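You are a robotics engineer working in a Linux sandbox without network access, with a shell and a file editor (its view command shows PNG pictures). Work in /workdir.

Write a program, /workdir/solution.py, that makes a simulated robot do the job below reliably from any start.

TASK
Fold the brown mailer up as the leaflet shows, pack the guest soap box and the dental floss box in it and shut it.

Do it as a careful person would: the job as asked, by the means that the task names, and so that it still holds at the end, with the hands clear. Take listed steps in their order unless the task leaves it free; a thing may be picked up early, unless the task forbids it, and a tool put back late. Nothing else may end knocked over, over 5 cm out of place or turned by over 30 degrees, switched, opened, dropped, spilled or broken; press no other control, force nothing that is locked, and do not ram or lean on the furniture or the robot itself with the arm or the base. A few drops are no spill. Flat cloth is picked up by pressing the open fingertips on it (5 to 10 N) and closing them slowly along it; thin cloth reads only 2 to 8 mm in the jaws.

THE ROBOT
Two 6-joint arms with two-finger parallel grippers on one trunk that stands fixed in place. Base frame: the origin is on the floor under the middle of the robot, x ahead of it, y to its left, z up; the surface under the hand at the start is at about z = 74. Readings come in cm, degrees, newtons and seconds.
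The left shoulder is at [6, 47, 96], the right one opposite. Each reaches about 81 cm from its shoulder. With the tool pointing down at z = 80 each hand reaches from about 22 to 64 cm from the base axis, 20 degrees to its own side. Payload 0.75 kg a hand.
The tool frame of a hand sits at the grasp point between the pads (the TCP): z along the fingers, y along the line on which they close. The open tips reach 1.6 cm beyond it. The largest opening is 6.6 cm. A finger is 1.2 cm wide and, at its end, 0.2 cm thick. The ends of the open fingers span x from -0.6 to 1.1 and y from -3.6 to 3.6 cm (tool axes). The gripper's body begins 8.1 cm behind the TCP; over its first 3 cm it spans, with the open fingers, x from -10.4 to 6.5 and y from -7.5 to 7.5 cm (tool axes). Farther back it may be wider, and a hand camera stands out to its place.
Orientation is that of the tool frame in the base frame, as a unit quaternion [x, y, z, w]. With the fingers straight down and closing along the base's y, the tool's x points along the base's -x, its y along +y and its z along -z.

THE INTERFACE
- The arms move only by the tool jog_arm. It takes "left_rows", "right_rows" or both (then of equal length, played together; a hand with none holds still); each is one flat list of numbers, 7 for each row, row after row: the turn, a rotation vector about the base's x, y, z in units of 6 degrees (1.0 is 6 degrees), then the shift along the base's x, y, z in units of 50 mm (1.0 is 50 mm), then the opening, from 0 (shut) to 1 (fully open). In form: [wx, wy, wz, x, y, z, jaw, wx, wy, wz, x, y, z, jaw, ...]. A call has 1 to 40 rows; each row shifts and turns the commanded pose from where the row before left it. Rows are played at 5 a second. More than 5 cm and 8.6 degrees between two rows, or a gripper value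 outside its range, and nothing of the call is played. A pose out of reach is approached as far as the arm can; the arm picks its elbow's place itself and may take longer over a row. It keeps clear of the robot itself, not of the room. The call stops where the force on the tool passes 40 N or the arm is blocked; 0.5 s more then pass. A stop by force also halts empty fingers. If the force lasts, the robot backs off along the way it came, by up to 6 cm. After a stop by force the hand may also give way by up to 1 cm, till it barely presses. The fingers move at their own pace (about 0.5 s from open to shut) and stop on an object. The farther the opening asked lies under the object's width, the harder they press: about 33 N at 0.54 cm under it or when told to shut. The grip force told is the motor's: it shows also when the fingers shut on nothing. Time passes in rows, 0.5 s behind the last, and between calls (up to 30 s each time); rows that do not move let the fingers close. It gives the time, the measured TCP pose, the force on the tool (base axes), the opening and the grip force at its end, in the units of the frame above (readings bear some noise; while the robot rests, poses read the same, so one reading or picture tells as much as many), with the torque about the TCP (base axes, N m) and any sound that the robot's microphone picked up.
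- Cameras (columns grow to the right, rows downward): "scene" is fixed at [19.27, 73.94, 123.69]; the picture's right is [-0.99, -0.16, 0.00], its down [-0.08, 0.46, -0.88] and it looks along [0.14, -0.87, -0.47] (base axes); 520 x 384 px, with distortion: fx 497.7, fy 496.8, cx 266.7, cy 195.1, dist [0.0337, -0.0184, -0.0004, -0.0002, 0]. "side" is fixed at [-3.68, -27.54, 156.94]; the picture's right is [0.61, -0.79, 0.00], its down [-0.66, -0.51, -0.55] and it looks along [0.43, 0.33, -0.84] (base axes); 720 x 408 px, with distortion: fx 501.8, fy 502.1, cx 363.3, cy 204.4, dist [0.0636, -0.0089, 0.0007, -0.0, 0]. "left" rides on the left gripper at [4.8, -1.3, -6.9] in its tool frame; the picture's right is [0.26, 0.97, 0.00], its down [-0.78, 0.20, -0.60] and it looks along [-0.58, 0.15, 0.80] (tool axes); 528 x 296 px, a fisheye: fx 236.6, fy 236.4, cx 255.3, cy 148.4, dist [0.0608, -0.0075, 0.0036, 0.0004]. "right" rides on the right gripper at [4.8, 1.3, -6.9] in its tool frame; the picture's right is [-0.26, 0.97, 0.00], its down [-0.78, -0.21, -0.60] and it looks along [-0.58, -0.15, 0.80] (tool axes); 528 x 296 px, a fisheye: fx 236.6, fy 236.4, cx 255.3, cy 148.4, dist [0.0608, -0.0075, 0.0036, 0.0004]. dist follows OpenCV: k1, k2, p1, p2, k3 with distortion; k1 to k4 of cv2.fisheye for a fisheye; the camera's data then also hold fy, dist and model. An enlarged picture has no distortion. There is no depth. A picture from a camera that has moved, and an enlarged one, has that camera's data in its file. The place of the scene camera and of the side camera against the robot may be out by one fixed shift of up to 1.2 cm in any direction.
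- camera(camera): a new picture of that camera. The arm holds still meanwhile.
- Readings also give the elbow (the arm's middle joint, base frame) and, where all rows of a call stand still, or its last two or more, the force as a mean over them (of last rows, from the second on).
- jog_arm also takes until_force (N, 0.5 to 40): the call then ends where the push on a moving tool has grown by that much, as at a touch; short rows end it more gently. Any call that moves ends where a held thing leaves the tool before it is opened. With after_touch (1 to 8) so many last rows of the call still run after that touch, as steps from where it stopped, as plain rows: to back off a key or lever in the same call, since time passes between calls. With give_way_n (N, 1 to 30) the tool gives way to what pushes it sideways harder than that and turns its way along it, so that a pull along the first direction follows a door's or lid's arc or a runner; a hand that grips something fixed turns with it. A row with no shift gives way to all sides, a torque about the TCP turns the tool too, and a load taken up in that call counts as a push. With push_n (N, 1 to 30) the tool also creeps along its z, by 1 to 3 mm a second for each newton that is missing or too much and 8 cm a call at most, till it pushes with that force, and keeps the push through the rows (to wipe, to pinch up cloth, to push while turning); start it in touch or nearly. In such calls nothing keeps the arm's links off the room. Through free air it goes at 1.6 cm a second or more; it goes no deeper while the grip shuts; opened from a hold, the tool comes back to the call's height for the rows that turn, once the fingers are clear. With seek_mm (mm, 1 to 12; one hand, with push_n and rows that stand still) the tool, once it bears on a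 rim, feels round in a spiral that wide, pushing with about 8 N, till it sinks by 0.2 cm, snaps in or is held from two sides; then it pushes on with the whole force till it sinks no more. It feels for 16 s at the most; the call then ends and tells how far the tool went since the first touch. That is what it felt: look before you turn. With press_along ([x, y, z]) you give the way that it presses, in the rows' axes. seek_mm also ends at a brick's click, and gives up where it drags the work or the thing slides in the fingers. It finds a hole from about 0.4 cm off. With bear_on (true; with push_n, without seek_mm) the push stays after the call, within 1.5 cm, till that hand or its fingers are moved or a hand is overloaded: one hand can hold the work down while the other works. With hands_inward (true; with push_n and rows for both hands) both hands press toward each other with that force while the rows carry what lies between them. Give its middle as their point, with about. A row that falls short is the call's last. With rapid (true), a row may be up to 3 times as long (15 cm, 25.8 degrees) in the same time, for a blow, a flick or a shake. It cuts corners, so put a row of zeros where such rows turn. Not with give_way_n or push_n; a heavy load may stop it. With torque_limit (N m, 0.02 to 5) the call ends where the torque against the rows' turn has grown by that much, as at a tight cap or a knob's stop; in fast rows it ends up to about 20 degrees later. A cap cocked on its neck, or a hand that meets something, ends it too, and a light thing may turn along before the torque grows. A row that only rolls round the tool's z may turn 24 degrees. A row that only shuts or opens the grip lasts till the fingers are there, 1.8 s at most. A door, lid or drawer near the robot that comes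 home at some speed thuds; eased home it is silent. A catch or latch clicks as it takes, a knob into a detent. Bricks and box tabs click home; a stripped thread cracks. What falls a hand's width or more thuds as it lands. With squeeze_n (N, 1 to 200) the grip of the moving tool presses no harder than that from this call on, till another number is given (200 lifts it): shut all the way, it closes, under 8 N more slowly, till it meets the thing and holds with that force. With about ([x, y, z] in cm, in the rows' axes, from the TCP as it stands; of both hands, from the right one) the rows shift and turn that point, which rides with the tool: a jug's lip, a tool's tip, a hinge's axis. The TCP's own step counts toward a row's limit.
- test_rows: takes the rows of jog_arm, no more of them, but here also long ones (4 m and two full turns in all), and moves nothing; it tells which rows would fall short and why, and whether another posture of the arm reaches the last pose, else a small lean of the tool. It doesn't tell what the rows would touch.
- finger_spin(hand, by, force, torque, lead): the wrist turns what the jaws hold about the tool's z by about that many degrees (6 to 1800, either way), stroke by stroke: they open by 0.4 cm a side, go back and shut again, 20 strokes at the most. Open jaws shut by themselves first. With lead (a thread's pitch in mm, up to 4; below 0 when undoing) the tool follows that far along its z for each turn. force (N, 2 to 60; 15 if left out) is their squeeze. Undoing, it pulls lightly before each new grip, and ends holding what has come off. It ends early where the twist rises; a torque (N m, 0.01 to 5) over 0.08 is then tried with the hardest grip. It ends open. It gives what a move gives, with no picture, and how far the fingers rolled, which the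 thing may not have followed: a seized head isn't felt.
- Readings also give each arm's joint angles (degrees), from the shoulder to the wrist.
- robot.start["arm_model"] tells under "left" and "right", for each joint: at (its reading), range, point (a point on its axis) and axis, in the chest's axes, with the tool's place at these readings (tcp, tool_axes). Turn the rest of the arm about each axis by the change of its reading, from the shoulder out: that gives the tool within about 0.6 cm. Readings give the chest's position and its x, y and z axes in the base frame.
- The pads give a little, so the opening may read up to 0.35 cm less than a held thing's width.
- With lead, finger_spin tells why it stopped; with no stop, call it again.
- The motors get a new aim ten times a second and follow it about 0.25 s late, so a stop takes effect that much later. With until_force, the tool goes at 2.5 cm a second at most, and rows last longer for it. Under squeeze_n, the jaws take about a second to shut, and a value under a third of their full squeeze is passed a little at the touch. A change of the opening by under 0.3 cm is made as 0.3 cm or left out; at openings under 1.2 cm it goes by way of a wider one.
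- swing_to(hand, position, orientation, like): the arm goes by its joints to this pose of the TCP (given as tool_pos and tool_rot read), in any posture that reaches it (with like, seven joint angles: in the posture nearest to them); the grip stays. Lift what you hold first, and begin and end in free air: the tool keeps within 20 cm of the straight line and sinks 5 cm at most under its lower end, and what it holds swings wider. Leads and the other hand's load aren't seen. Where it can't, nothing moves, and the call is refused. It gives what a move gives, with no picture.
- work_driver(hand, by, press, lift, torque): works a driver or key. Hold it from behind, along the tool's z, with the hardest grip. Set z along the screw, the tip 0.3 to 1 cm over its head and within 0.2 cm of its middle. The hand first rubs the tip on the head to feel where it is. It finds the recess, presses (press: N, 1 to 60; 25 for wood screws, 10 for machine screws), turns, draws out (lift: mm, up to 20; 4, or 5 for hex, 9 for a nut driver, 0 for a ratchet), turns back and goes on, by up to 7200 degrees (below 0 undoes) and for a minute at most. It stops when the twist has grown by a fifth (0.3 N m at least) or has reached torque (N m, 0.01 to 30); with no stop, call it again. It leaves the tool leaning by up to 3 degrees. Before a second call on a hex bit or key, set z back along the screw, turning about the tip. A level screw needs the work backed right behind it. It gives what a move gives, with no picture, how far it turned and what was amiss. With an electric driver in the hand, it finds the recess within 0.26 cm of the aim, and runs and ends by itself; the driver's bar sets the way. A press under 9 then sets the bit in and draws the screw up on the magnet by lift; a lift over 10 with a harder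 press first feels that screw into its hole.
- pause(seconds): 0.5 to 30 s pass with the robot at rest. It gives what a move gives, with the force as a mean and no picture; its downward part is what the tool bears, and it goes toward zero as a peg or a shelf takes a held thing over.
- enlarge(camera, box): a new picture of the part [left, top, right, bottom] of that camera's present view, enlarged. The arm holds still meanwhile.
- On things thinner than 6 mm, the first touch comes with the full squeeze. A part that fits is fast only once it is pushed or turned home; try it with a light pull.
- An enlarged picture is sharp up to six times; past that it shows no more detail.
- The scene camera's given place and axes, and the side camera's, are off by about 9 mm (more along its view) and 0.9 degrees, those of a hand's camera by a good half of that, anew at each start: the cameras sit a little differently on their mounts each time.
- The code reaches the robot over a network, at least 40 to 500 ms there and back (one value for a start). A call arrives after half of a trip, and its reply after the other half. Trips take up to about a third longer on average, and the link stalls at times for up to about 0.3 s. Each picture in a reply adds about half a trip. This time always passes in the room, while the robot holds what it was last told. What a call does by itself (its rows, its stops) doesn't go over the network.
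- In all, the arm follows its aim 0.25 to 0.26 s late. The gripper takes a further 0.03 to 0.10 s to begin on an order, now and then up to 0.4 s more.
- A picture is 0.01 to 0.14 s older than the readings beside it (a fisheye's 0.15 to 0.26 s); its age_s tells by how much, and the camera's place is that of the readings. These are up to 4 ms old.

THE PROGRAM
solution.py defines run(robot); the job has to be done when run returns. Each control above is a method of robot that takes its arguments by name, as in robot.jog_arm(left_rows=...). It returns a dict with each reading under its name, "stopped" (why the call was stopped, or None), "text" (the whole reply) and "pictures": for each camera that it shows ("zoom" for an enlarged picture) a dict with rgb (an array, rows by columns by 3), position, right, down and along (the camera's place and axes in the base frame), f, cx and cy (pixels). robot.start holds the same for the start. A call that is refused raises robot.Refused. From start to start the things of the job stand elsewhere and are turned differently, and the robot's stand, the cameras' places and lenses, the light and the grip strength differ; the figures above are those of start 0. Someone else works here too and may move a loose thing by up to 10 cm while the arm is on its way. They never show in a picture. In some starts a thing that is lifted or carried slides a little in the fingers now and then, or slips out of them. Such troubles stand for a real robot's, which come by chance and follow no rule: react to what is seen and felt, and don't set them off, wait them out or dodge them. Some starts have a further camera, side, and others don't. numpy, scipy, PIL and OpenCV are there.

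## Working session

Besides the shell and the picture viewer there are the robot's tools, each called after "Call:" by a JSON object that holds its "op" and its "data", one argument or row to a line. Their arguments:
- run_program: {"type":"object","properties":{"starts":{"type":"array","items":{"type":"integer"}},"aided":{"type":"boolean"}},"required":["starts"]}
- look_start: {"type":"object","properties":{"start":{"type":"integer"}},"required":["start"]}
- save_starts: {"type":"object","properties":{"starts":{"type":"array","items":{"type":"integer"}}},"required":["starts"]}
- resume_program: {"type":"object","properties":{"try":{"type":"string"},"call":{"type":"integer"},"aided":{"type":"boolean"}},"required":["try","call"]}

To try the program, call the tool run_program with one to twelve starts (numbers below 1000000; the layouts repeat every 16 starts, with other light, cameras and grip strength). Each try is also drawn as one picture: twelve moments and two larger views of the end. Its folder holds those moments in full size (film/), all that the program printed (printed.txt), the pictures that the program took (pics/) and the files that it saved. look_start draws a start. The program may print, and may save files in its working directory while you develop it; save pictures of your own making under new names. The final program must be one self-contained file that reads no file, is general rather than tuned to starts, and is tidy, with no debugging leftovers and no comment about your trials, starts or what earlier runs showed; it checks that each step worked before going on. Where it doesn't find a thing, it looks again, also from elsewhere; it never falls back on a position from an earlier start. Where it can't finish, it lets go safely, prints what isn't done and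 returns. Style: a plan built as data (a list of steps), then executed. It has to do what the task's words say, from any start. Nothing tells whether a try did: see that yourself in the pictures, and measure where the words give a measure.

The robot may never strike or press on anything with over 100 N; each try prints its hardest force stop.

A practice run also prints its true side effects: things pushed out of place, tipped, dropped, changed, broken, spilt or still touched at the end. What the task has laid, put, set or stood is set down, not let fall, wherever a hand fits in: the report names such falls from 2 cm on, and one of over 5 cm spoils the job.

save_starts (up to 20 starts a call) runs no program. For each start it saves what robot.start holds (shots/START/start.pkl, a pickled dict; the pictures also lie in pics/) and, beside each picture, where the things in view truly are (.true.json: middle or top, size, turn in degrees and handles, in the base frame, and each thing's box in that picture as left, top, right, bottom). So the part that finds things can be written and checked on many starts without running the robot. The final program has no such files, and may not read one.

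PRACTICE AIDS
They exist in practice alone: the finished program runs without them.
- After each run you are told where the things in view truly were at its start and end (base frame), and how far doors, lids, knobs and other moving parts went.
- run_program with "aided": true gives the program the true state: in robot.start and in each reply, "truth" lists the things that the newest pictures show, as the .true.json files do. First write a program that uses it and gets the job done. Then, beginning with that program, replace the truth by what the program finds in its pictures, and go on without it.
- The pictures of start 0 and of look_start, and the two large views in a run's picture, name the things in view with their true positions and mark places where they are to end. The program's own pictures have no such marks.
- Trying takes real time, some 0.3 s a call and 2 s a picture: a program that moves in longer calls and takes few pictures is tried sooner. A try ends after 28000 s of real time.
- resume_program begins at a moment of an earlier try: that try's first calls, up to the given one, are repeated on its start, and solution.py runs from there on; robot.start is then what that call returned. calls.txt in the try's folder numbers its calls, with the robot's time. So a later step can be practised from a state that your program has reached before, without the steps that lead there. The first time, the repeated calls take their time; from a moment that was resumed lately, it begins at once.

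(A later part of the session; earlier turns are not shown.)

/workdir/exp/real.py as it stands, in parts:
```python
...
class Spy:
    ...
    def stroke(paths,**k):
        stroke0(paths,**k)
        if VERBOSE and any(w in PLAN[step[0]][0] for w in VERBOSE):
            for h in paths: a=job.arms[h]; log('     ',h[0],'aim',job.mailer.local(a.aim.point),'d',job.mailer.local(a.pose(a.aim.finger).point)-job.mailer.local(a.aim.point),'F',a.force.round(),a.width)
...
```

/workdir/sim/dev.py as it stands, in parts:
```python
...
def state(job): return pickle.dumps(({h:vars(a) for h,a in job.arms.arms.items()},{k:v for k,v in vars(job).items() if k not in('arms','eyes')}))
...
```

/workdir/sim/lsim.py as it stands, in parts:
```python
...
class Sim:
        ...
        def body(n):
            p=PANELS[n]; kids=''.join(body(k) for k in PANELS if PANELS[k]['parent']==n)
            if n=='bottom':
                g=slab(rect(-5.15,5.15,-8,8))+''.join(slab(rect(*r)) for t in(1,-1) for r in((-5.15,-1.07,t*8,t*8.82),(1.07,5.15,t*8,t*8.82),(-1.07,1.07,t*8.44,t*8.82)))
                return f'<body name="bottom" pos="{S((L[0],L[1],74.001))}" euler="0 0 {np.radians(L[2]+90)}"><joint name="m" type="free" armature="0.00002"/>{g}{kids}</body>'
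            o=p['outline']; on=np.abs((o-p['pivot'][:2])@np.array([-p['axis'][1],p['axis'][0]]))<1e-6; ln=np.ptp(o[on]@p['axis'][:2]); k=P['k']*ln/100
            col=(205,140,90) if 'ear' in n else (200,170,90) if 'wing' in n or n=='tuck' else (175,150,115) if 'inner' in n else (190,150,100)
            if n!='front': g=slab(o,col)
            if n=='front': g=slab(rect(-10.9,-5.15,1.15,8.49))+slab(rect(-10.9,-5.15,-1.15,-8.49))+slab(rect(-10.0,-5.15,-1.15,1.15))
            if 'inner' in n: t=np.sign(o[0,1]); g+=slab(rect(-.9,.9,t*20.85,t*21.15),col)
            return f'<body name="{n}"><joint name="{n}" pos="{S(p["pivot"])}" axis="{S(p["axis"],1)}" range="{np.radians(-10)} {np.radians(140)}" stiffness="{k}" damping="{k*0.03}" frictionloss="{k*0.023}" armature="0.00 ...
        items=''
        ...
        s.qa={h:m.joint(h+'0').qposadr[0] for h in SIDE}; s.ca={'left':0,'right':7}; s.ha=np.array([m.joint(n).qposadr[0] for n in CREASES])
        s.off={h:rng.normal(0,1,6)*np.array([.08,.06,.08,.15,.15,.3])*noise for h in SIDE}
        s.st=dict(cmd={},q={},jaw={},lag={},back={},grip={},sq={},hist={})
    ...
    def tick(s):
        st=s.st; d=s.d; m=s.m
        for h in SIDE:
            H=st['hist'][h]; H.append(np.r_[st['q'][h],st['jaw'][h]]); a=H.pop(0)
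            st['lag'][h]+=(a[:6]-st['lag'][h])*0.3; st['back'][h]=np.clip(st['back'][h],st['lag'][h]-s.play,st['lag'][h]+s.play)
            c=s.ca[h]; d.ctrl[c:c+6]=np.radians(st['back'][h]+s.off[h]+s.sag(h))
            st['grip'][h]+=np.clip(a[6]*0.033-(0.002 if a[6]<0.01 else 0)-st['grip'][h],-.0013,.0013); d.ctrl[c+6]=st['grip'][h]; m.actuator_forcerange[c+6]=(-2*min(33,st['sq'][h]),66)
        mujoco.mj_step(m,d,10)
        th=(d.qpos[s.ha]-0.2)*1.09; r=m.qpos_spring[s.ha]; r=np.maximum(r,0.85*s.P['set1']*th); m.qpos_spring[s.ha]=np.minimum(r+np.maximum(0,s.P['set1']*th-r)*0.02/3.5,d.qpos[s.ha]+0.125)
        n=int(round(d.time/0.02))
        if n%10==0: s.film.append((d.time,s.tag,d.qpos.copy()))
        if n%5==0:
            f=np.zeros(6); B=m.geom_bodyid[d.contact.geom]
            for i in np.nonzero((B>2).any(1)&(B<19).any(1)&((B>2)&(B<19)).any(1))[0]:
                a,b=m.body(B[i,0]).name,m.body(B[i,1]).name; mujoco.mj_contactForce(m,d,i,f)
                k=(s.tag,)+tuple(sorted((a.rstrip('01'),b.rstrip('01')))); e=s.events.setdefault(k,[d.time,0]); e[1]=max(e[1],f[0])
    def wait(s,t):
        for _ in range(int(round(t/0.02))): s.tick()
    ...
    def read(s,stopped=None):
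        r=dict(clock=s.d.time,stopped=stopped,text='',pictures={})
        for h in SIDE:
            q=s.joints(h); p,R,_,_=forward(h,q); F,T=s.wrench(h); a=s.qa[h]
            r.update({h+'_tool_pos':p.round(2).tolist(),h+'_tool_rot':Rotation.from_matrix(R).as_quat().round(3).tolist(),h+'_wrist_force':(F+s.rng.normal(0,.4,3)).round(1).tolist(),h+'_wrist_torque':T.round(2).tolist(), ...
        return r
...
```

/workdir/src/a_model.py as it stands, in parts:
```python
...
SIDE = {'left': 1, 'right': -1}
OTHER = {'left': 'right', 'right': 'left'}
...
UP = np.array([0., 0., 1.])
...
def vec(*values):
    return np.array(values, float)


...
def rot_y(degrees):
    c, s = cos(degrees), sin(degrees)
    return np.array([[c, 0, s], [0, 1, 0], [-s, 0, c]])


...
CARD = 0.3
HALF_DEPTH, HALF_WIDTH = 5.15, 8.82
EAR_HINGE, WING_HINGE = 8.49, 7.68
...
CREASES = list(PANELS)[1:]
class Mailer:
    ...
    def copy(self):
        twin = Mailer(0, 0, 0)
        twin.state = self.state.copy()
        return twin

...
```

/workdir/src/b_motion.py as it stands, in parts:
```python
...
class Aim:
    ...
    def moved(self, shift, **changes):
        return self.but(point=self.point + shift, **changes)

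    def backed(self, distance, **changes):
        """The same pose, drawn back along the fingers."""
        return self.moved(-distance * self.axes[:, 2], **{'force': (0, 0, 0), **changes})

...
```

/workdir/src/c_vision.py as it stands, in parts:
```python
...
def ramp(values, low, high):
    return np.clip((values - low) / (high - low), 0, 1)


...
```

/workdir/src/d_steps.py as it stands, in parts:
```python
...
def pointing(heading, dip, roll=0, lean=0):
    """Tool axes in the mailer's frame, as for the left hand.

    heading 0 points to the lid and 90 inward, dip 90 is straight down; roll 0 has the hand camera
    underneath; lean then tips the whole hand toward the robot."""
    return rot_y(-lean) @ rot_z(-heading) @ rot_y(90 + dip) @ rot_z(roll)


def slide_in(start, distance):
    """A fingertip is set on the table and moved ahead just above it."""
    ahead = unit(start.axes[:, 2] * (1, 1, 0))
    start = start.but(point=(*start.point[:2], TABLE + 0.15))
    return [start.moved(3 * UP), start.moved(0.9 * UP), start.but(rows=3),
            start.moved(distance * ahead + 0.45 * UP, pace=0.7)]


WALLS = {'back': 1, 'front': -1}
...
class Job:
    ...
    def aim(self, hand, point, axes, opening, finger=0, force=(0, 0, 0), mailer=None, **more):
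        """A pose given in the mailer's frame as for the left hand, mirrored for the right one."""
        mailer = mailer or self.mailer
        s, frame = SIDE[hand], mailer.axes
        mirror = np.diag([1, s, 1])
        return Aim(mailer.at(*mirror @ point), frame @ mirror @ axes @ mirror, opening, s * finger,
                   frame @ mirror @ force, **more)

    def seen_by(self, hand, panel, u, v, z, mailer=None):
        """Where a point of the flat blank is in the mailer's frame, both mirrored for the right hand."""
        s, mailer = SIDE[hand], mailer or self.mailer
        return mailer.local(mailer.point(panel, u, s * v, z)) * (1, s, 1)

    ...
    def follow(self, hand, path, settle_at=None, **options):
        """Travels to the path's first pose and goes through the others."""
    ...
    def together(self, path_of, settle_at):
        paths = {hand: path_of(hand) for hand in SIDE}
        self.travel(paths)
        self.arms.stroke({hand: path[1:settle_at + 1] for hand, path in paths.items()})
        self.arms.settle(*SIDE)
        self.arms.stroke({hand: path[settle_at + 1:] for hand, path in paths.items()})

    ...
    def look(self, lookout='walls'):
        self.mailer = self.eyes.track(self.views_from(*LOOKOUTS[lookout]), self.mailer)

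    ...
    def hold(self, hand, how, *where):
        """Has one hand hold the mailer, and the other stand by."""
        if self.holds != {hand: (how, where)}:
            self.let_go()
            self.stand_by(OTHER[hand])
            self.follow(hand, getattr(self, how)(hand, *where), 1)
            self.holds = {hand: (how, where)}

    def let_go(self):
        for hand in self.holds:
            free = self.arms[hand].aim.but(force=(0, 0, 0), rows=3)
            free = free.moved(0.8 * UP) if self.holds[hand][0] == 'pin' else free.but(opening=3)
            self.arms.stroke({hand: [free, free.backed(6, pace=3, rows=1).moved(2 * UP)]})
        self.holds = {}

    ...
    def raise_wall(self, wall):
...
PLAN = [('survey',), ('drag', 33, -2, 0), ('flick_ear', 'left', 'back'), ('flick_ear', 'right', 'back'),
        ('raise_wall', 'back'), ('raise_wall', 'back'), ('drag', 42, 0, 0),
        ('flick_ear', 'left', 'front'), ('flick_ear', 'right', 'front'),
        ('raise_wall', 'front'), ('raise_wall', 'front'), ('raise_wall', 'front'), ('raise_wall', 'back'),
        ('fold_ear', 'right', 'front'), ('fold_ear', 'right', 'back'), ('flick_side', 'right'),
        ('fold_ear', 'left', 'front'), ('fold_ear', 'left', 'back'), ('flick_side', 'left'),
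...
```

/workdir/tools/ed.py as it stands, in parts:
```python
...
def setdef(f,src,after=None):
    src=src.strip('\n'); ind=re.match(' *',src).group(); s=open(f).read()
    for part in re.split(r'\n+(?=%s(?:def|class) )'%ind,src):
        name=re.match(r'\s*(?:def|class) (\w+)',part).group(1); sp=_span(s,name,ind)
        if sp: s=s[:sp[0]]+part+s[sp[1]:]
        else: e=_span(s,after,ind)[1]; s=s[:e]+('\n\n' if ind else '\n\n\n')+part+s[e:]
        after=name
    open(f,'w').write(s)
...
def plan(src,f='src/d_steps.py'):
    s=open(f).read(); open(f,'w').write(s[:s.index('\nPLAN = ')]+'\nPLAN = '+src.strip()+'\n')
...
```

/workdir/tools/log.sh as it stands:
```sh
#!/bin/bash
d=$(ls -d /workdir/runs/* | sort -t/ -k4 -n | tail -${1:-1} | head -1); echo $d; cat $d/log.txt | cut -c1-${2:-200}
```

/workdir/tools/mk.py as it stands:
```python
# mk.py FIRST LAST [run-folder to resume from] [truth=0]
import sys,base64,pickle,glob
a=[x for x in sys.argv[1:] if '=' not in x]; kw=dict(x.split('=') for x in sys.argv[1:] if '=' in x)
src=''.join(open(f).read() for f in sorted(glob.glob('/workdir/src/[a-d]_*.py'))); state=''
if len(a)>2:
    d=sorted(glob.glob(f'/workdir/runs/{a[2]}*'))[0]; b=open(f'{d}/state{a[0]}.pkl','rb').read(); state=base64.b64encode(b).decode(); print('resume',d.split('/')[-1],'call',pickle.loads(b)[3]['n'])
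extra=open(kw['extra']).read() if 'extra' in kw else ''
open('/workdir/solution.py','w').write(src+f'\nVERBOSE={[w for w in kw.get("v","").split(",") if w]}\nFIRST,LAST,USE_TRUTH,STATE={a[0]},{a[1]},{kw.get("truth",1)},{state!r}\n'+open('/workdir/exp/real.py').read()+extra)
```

```bash
cd /workdir && cat > exp/x10.py <<'EOF'

def press_test(self, hand):
        self.hold(OTHER[hand], 'pin', (2.4, 5.8), (92, 44, -105), 0, 22)
        self.look()
        axes = pointing(12, 60, -90)
        def at(angle, push=0, **more):
            point = vec(-HALF_DEPTH, -2.6, CARD / 2) + rot_y(angle) @ (-4.6, 0, -CARD / 2)
            return self.aim(hand, point, axes, 6, 1, rot_y(angle) @ UP * push, **{'pace': 0.7, **more})
        self.follow(hand, [at(60).moved(5*UP), at(60)] + [at(a, push=(a-70)/10) for a in (80,100,120,140)], 1)
        for a,f in ((146,8),(150,12),(154,18),(158,25)):
            self.arms.stroke({hand:[at(a,f,rows=4)]}); self.arms.wait(3)
        self.arms.wait(6)
        self.arms.stroke({hand: [at(angle) for angle in (140, 120, 100, 80, 60)]+[at(60).moved(5*UP)]})
        self.arms.wait(5)
Job.press_test=press_test
PLAN[13]=('press_test','left')
EOF
python3 tools/mk.py 13 13 037_start1 v=press extra=exp/x10.py
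```

```text
resume 037_start1 call 191
```

Call:
{"op": "resume_program", "data": {
  "try": "037_start1",
  "call": 191,
  "aided": true
}}

```text
start 1: the program ran to its end; ended at 408 s after 39 calls; force stops 0; side effects: order box is still touched; picture: runs/043_start1/film.png
truly, at the start (base frame, cm): brown mailer middle [32.8, 1.0, 74.1], turned -114.0 degrees; guest soap box middle [45.9, 35.8, 74.9], turned 141.0 degrees; brown mailer inside top [33.2, 0.8, 74.3], turned -114.0 degrees; dental floss box middle [29.4, -27.3, 74.8], turned 27.0 degrees; brown mailer left front ear middle [30.0, 14.0, 74.1], turned to -0.0 degrees (shut 90.0, open 0.0); brown mailer left outer wall middle [37.7, 11.7, 74.1], turned to -0.0 degrees (shut 90.0, open 0.0); brown mailer right wall top middle [26.6, -12.7, 74.1], turned to -0.0 degrees (shut 90.0, open 0.0); brown mailer left wall top middle [39.0, 14.6, 74.1], turned to -0.0 degrees (shut 90.0, open 0.0); brown mailer right inner wall middle [25.3, -15.5, 74.1], turned to -0.0 degrees (shut 90.0, open 0.0); brown mailer right outer wall middle [27.9, -9.7, 74.1], turned to -0.0 degrees (shut 90.0, open 0.0); brown mailer left inner wall middle [40.3, 17.5, 74.1], turned to -0.0 degrees (shut 90.0, open 0.0); brown mailer right front ear middle [21.1, -5.5, 74.1], turned to -0.0 degrees (shut 90.0, open 0.0); brown mailer right back ear middle [35.5, -12.1, 74.1], turned to 0.0 degrees (shut 90.0, open 0.0); brown mailer front wall middle [25.5, 4.3, 74.1], turned to 0.0 degrees (shut 90.0, open 0.0); brown mailer left back ear middle [44.4, 7.5, 74.1], turned to 0.0 degrees (shut 90.0, open 0.0); brown mailer right lid wing middle [43.3, -14.6, 74.1], turned to 0.0 degrees (shut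 90.0, open 0.0)
truly, at the end (base frame, cm): brown mailer middle [40.7, 0.7, 74.1], turned -93.0 degrees; guest soap box middle [45.9, 35.8, 74.9], turned 141.0 degrees; brown mailer inside top [41.1, 0.7, 74.3], turned -93.0 degrees; dental floss box middle [29.4, -27.3, 74.8], turned 27.0 degrees; brown mailer right back ear middle [46.0, -10.3, 76.8], turned to -1.6 degrees (shut 90.0, open 0.0); brown mailer right outer wall middle [40.2, -11.0, 74.2], turned to 0.2 degrees (shut 90.0, open 0.0); brown mailer back wall middle [46.4, 0.5, 77.0], turned to 79.2 degrees (shut 90.0, open 0.0); brown mailer right wall top middle [40.1, -14.3, 74.2], turned to 0.2 degrees (shut 90.0, open 0.0); brown mailer front wall middle [35.9, 0.9, 77.0], turned to 97.0 degrees (shut 90.0, open 0.0); brown mailer right front ear middle [33.9, -9.1, 77.1], turned to -45.3 degrees (shut 90.0, open 0.0); brown mailer right lid wing middle [47.5, -9.4, 84.8], turned to 0.2 degrees (shut 90.0, open 0.0); brown mailer right inner wall middle [39.9, -17.4, 74.2], turned to 0.1 degrees (shut 90.0, open 0.0); brown mailer lid middle [47.9, 0.4, 84.8], turned to -0.2 degrees (shut 90.0, open 0.0); brown mailer left front ear middle [34.8, 11.1, 77.1], turned to -45.3 degrees (shut 90.0, open 0.0); brown mailer tuck flap middle [49.4, 0.3, 92.1], turned to -0.0 degrees (shut 90.0, open 0.0); brown mailer left lid wing middle [48.3, 10.2, 84.8], turned to 1.3 degrees (shut 90.0, open 0.0)
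truly, parts that move: brown mailer left front ear turns from 90 (shut) to 0 (open) degrees: -0 at the start, -78.9 to 1 on the way, -45.3 at the end; brown mailer left outer wall turns from 90 (shut) to 0 (open) degrees: -0 at the start, -0 to 0.4 on the way, -0 at the end; brown mailer right wall top turns from 90 (shut) to 0 (open) degrees: -0 at the start, -0 to 0.2 on the way, 0.2 at the end; brown mailer left wall top turns from 90 (shut) to 0 (open) degrees: -0 at the start, -0 to 0.5 on the way, 0.5 at the end; brown mailer right inner wall turns from 90 (shut) to 0 (open) degrees: -0 at the start, -0 to 0.1 on the way, 0.1 at the end; brown mailer right outer wall turns from 90 (shut) to 0 (open) degrees: -0 at the start, -0 to 0.7 on the way, 0.2 at the end; brown mailer left inner wall turns from 90 (shut) to 0 (open) degrees: -0 at the start, -0 to 0.4 on the way, 0.4 at the end; brown mailer right front ear turns from 90 (shut) to 0 (open) degrees: -0 at the start, -78.9 to -0 on the way, -45.3 at the end
```

```bash
cd /workdir && tools/log.sh 1 200 | grep -v "err M.*| $" | tail -n +6
```

```text
      r aim [ 2.4  -5.8   0.39] d [-0.2  -0.24  0.1 ] F [-9. -9. 29.] 0.0
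   look c202 M 40.7 0.7 -3.0 | front=82 back=79 
      l aim [-7.58 -2.6   4.06] d [-0.05  0.11  0.26] F [ 0. -2.  3.] 5.94
      l aim [-7.58 -2.6   4.06] d [ 0.06 -0.09  0.09] F [-2.  5.  3.] 5.94
      l aim [-1.72 -2.6   3.22] d [-0.05  0.28  0.09] F [-11.  13.  10.] 5.97
      l aim [-1.42 -2.6   2.85] d [0.01 0.3  0.05] F [-11.   9.  12.] 5.97
   wait c210 M 40.7 0.7 -3.0 | front=148 lfe=-35 rfe=-34 
      l aim [-1.24 -2.6   2.58] d [ 0.12  0.3  -0.21] F [-10.   8.  12.] 5.94
   wait c214 M 40.7 0.7 -3.0 | front=158 lfe=-67 rfe=-67 
      l aim [-1.08 -2.6   2.3 ] d [ 0.17  0.31 -0.36] F [-8.  1. 18.] 5.94
   wait c218 M 40.7 0.7 -3.0 | front=161 lfe=-78 rfe=-78 
      l aim [-0.94 -2.6   2.01] d [ 0.08  0.27 -0.18] F [-12.   9.  27.] 5.91
   wait c222 M 40.7 0.7 -3.0 |  
   wait c225 M 40.7 0.7 -3.0 |  
      l aim [-7.58 -2.6   9.06] d [ 0.05  0.1  -0.37] F [ 1. -1. -6.] 5.94
   wait c228 M 40.7 0.7 -3.0 | front=97 lfe=-45 rfe=-45 
   end c230 M 40.7 0.7 -3.0 |  
```

```bash
cd /workdir && export OMP_NUM_THREADS=1 && python3 - <<'EOF'
p='sim/lsim.py'; s=open(p).read()
s=s.replace('range="{np.radians(-10)} {np.radians(140)}"','range="{np.radians(-10 if n=="lid" else -90)} {np.radians(160)}"')
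old=s[s.index("        th=(d.qpos[s.ha]-0.2)*1.09"):s.index("        n=int(round(d.time/0.02))")]
new='''        q=d.qpos[s.ha]; r=m.qpos_spring[s.ha]; g=np.where(q>=0,1,-1); th=s.P['set1']*(np.abs(q)-0.17)*1.08; r=r*g
        r=np.maximum(r,np.minimum(th,0.85*th)); m.qpos_spring[s.ha]=g*np.minimum(r+np.maximum(0,th-r)*0.02/3.5,np.abs(q)+0.135)
        st['most']=np.maximum(st.get('most',0),np.abs(q)); m.jnt_stiffness[s.hj]=s.k0*np.interp(st['most'],(0.25,0.5,0.9),(3.2,1.5,1))
'''
s=s.replace(old,new).replace("        s.off={h:","        s.hj=np.array([m.joint(n).id for n in CREASES]); s.k0=m.jnt_stiffness[s.hj].copy()\n        s.off={h:")
open(p,'w').write(s)
EOF
tools/e <<'EOF'
setdef(D,'''    def raise_wall(self, wall):
        self.let_go()
        self.look()
        s, start, shape = WALLS[wall], max(self.mailer[wall], 0), self.mailer.copy()
        flat = start < 22
        dip, most, rest = (3, 62, 32) if flat else (27, 156, 83)

        def at(hand, angle, opening=0, finger=0, down=0, **more):
            ear = f'{hand} {wall} ear'
            shape[wall], shape[ear] = angle, 43 if flat else np.interp(angle, (35, 90, 156), (28, -8, -36))
            point = self.seen_by(hand, ear, s * (HALF_DEPTH + 3.1), EAR_HINGE + 1.8, CARD / 2, shape)
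            axes = pointing(90 - s * shape[ear], dip, 0, s * (angle - 90))
            return self.aim(hand, point, axes, opening, finger, -down * UP, shape, **more)

        def approach(hand):
            if start < 12:
                return slide_in(at(hand, 0, 3.6, s).backed(5.9), 2.4)
            return [at(hand, start, 5).backed(distance) for distance in (8, 5, 2.5, 0)]

        self.together(lambda hand: approach(hand) + [at(hand, start, rows=6), at(hand, start, rows=2)], 1)
        paths = {hand: [] for hand in SIDE}
        for part in np.linspace(0, 1, 11)[1:]:
            angle = start + part * (most - start)
            if not flat:
                shape.state[:3] = self.mailer.state[:3] + ramp(part, 0.2, 0.8) * (BOX_PLACE - self.mailer.state[:3])
            for hand in SIDE:
                paths[hand].append(at(hand, angle, down=angle / 40))
        self.arms.stroke(paths)
        self.arms.wait(9)
        self.arms.stroke({hand: [at(hand, angle, down=2) for angle in np.linspace(most, rest, 5)[1:]]
                          + [at(hand, rest, rows=4), at(hand, rest, 4, rows=3), at(hand, rest, 4).backed(6, pace=2.5)]
                          for hand in SIDE})
        self.mailer = shape
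''')
sub(D,"WALLS = {'back': 1, 'front': -1}\n","WALLS = {'back': 1, 'front': -1}\nBOX_PLACE = vec(41, 0, 0)\n")
sub(D,"(0, 70, 140), (3.9, 3.3, 3.9)","(0, 60, 140), (3.8, 3.5, 4.1)")
plan('''[('survey',), ('drag', 33, -2, 0), ('flick_ear', 'left', 'back'), ('flick_ear', 'right', 'back'),
        ('raise_wall', 'back'), ('raise_wall', 'back'),
        ('flick_ear', 'left', 'front'), ('flick_ear', 'right', 'front'),
        ('raise_wall', 'front'), ('raise_wall', 'front'),
        ('fold_ear', 'right', 'front'), ('fold_ear', 'right', 'back'), ('flick_side', 'right'),
        ('fold_ear', 'left', 'front'), ('fold_ear', 'left', 'back'), ('flick_side', 'left'),
        ('roll_side', 'left', 'clamp', 'front'), ('roll_side', 'right', 'clamp', 'front')]''')
EOF
python3 sim/dev.py 0 15 | cut -c1-300 | tail -n +5
```

```text
2 ('flick_ear', 'left', 'back') t=35 M 33.4 -1.8 0 | lbe=22
     max  lbe=46 |     back/Rf 22N@18; bottom/Rf 8N@18; Lf/world 16N@26; L back ear/Lf 12N@27
3 ('flick_ear', 'right', 'back') t=60 M 33.4 -2.2 0 | lbe=21 rbe=15
     max  rbe=35 |     bottom/Rf 7N@35; back/Rf 7N@35; bottom/Lf 33N@44; back/Lf 7N@44; Rf/world 63N@51; R back ear/Rf 17N@52
4 ('raise_wall', 'back') t=90 M 32.5 -2.0 0 | back=30 lbe=22 rbe=23
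     max  back=63 lbe=43 rbe=44 |     bottom/Lf 22N@60; R back ear/Rf 92N@72; L back ear/Lf 73N@72; L/LIMIT3 3N@76; back/Rf 87N@84
5 ('raise_wall', 'back') t=123 M 40.9 2.4 -1 | back=71 lbe=-5 rbe=-8
     max  back=126 lbe=28 rbe=29 |     R back ear/Rf 83N@100; L back ear/Lf 145N@100; L/LIMIT5 42N@106; R/LIMIT5 42N@106; L wing/Lf 26N@108; back/Lf 134N@116; L wing/L_hand 6N@117
6 ('flick_ear', 'left', 'front') t=148 M 41.1 2.6 -1 | back=70 lbe=-6 lfe=20 rbe=-9
     max  lfe=42 |     bottom/Rf 20N@131; front/Rf 11N@131; Lf/world 20N@139; L front ear/Lf 18N@140
7 ('flick_ear', 'right', 'front') t=174 M 40.9 2.1 -1 | back=71 lbe=-6 lfe=19 rbe=-9 rfe=18
     max  rfe=39 |     front/Rf 7N@148; bottom/Rf 7N@148; bottom/Lf 10N@157; front/Lf 32N@157; Rf/world 14N@166; R front ear/Rf 16N@167
8 ('raise_wall', 'front') t=210 M 41.1 2.9 1 | front=12 back=71 lbe=-6 lfe=23 rbe=-9 rfe=21
     max  front=30 lfe=45 rfe=43 |     bottom/Lf 5N@175; front/Lf 50N@175; Lf/world 29N@192; R front ear/Rf 97N@192; L front ear/Lf 99N@193; R/LIMIT5 24N@195; L/LIMIT5 20N@196; L top/L_hand 28N@197; L inner/L_hand 6N@197; R inner/R_hand 6N@201; front/Rf 18N@203
9 ('raise_wall', 'front') t=249 M 41.2 3.2 2 | front=12 back=71 lbe=-6 lfe=23 rbe=-9 rfe=22
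     max  front=29 lfe=45 rfe=45 |     L front ear/Lf 105N@231; R front ear/Rf 97N@231; R/LIMIT5 27N@234; L/LIMIT5 20N@234; L top/L_hand 20N@235; front/Rf 63N@237; R inner/R_hand 15N@240
10 ('fold_ear', 'right', 'front') t=291 M 41.9 3.6 -7 | front=11 back=70 lbe=-6 lfe=22 rbe=-9 rfe=40
     max  rfe=78 |     bottom/Lf 35N@270; R front ear/Rf 7N@276; front/Rf 8N@280
11 ('fold_ear', 'right', 'back') t=313 M 41.9 3.6 -7 | front=11 back=71 lbe=-6 lfe=22 rbe=90 rfe=39
     max  back=80 rbe=147 |     bottom/Lf 23N@291; R back ear/Rf 3N@297
12 ('flick_side', 'right') t=330 M 41.9 3.8 -7 | front=11 back=71 lbe=-6 lfe=22 rbe=89 rfe=39 ri=4
     max  rt=12 ri=17 |     bottom/Lf 33N@313; Rf/world 52N@321; R inner/Rf 14N@322
13 ('fold_ear', 'left', 'front') t=363 M 42.3 3.3 6 | front=12 back=70 lbe=-6 lfe=34 rbe=88 rfe=39 ri=4
     max  lfe=66 |     bottom/Lf 21N@330; bottom/Rf 33N@342; L front ear/Lf 9N@348
14 ('fold_ear', 'left', 'back') t=383 M 42.3 3.3 6 | front=11 back=71 lbe=94 lfe=33 rbe=88 rfe=39 ri=4
     max  lbe=155 |     bottom/Rf 22N@363; L back ear/Lf 5N@370
15 ('flick_side', 'left') t=402 M 42.2 3.2 6 | front=11 back=71 lbe=93 lfe=33 li=16 rbe=88 rfe=39 ri=4
     max  lt=13 li=37 |     bottom/Rf 32N@383; Lf/world 20N@393; L inner/Lf 15N@393
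```

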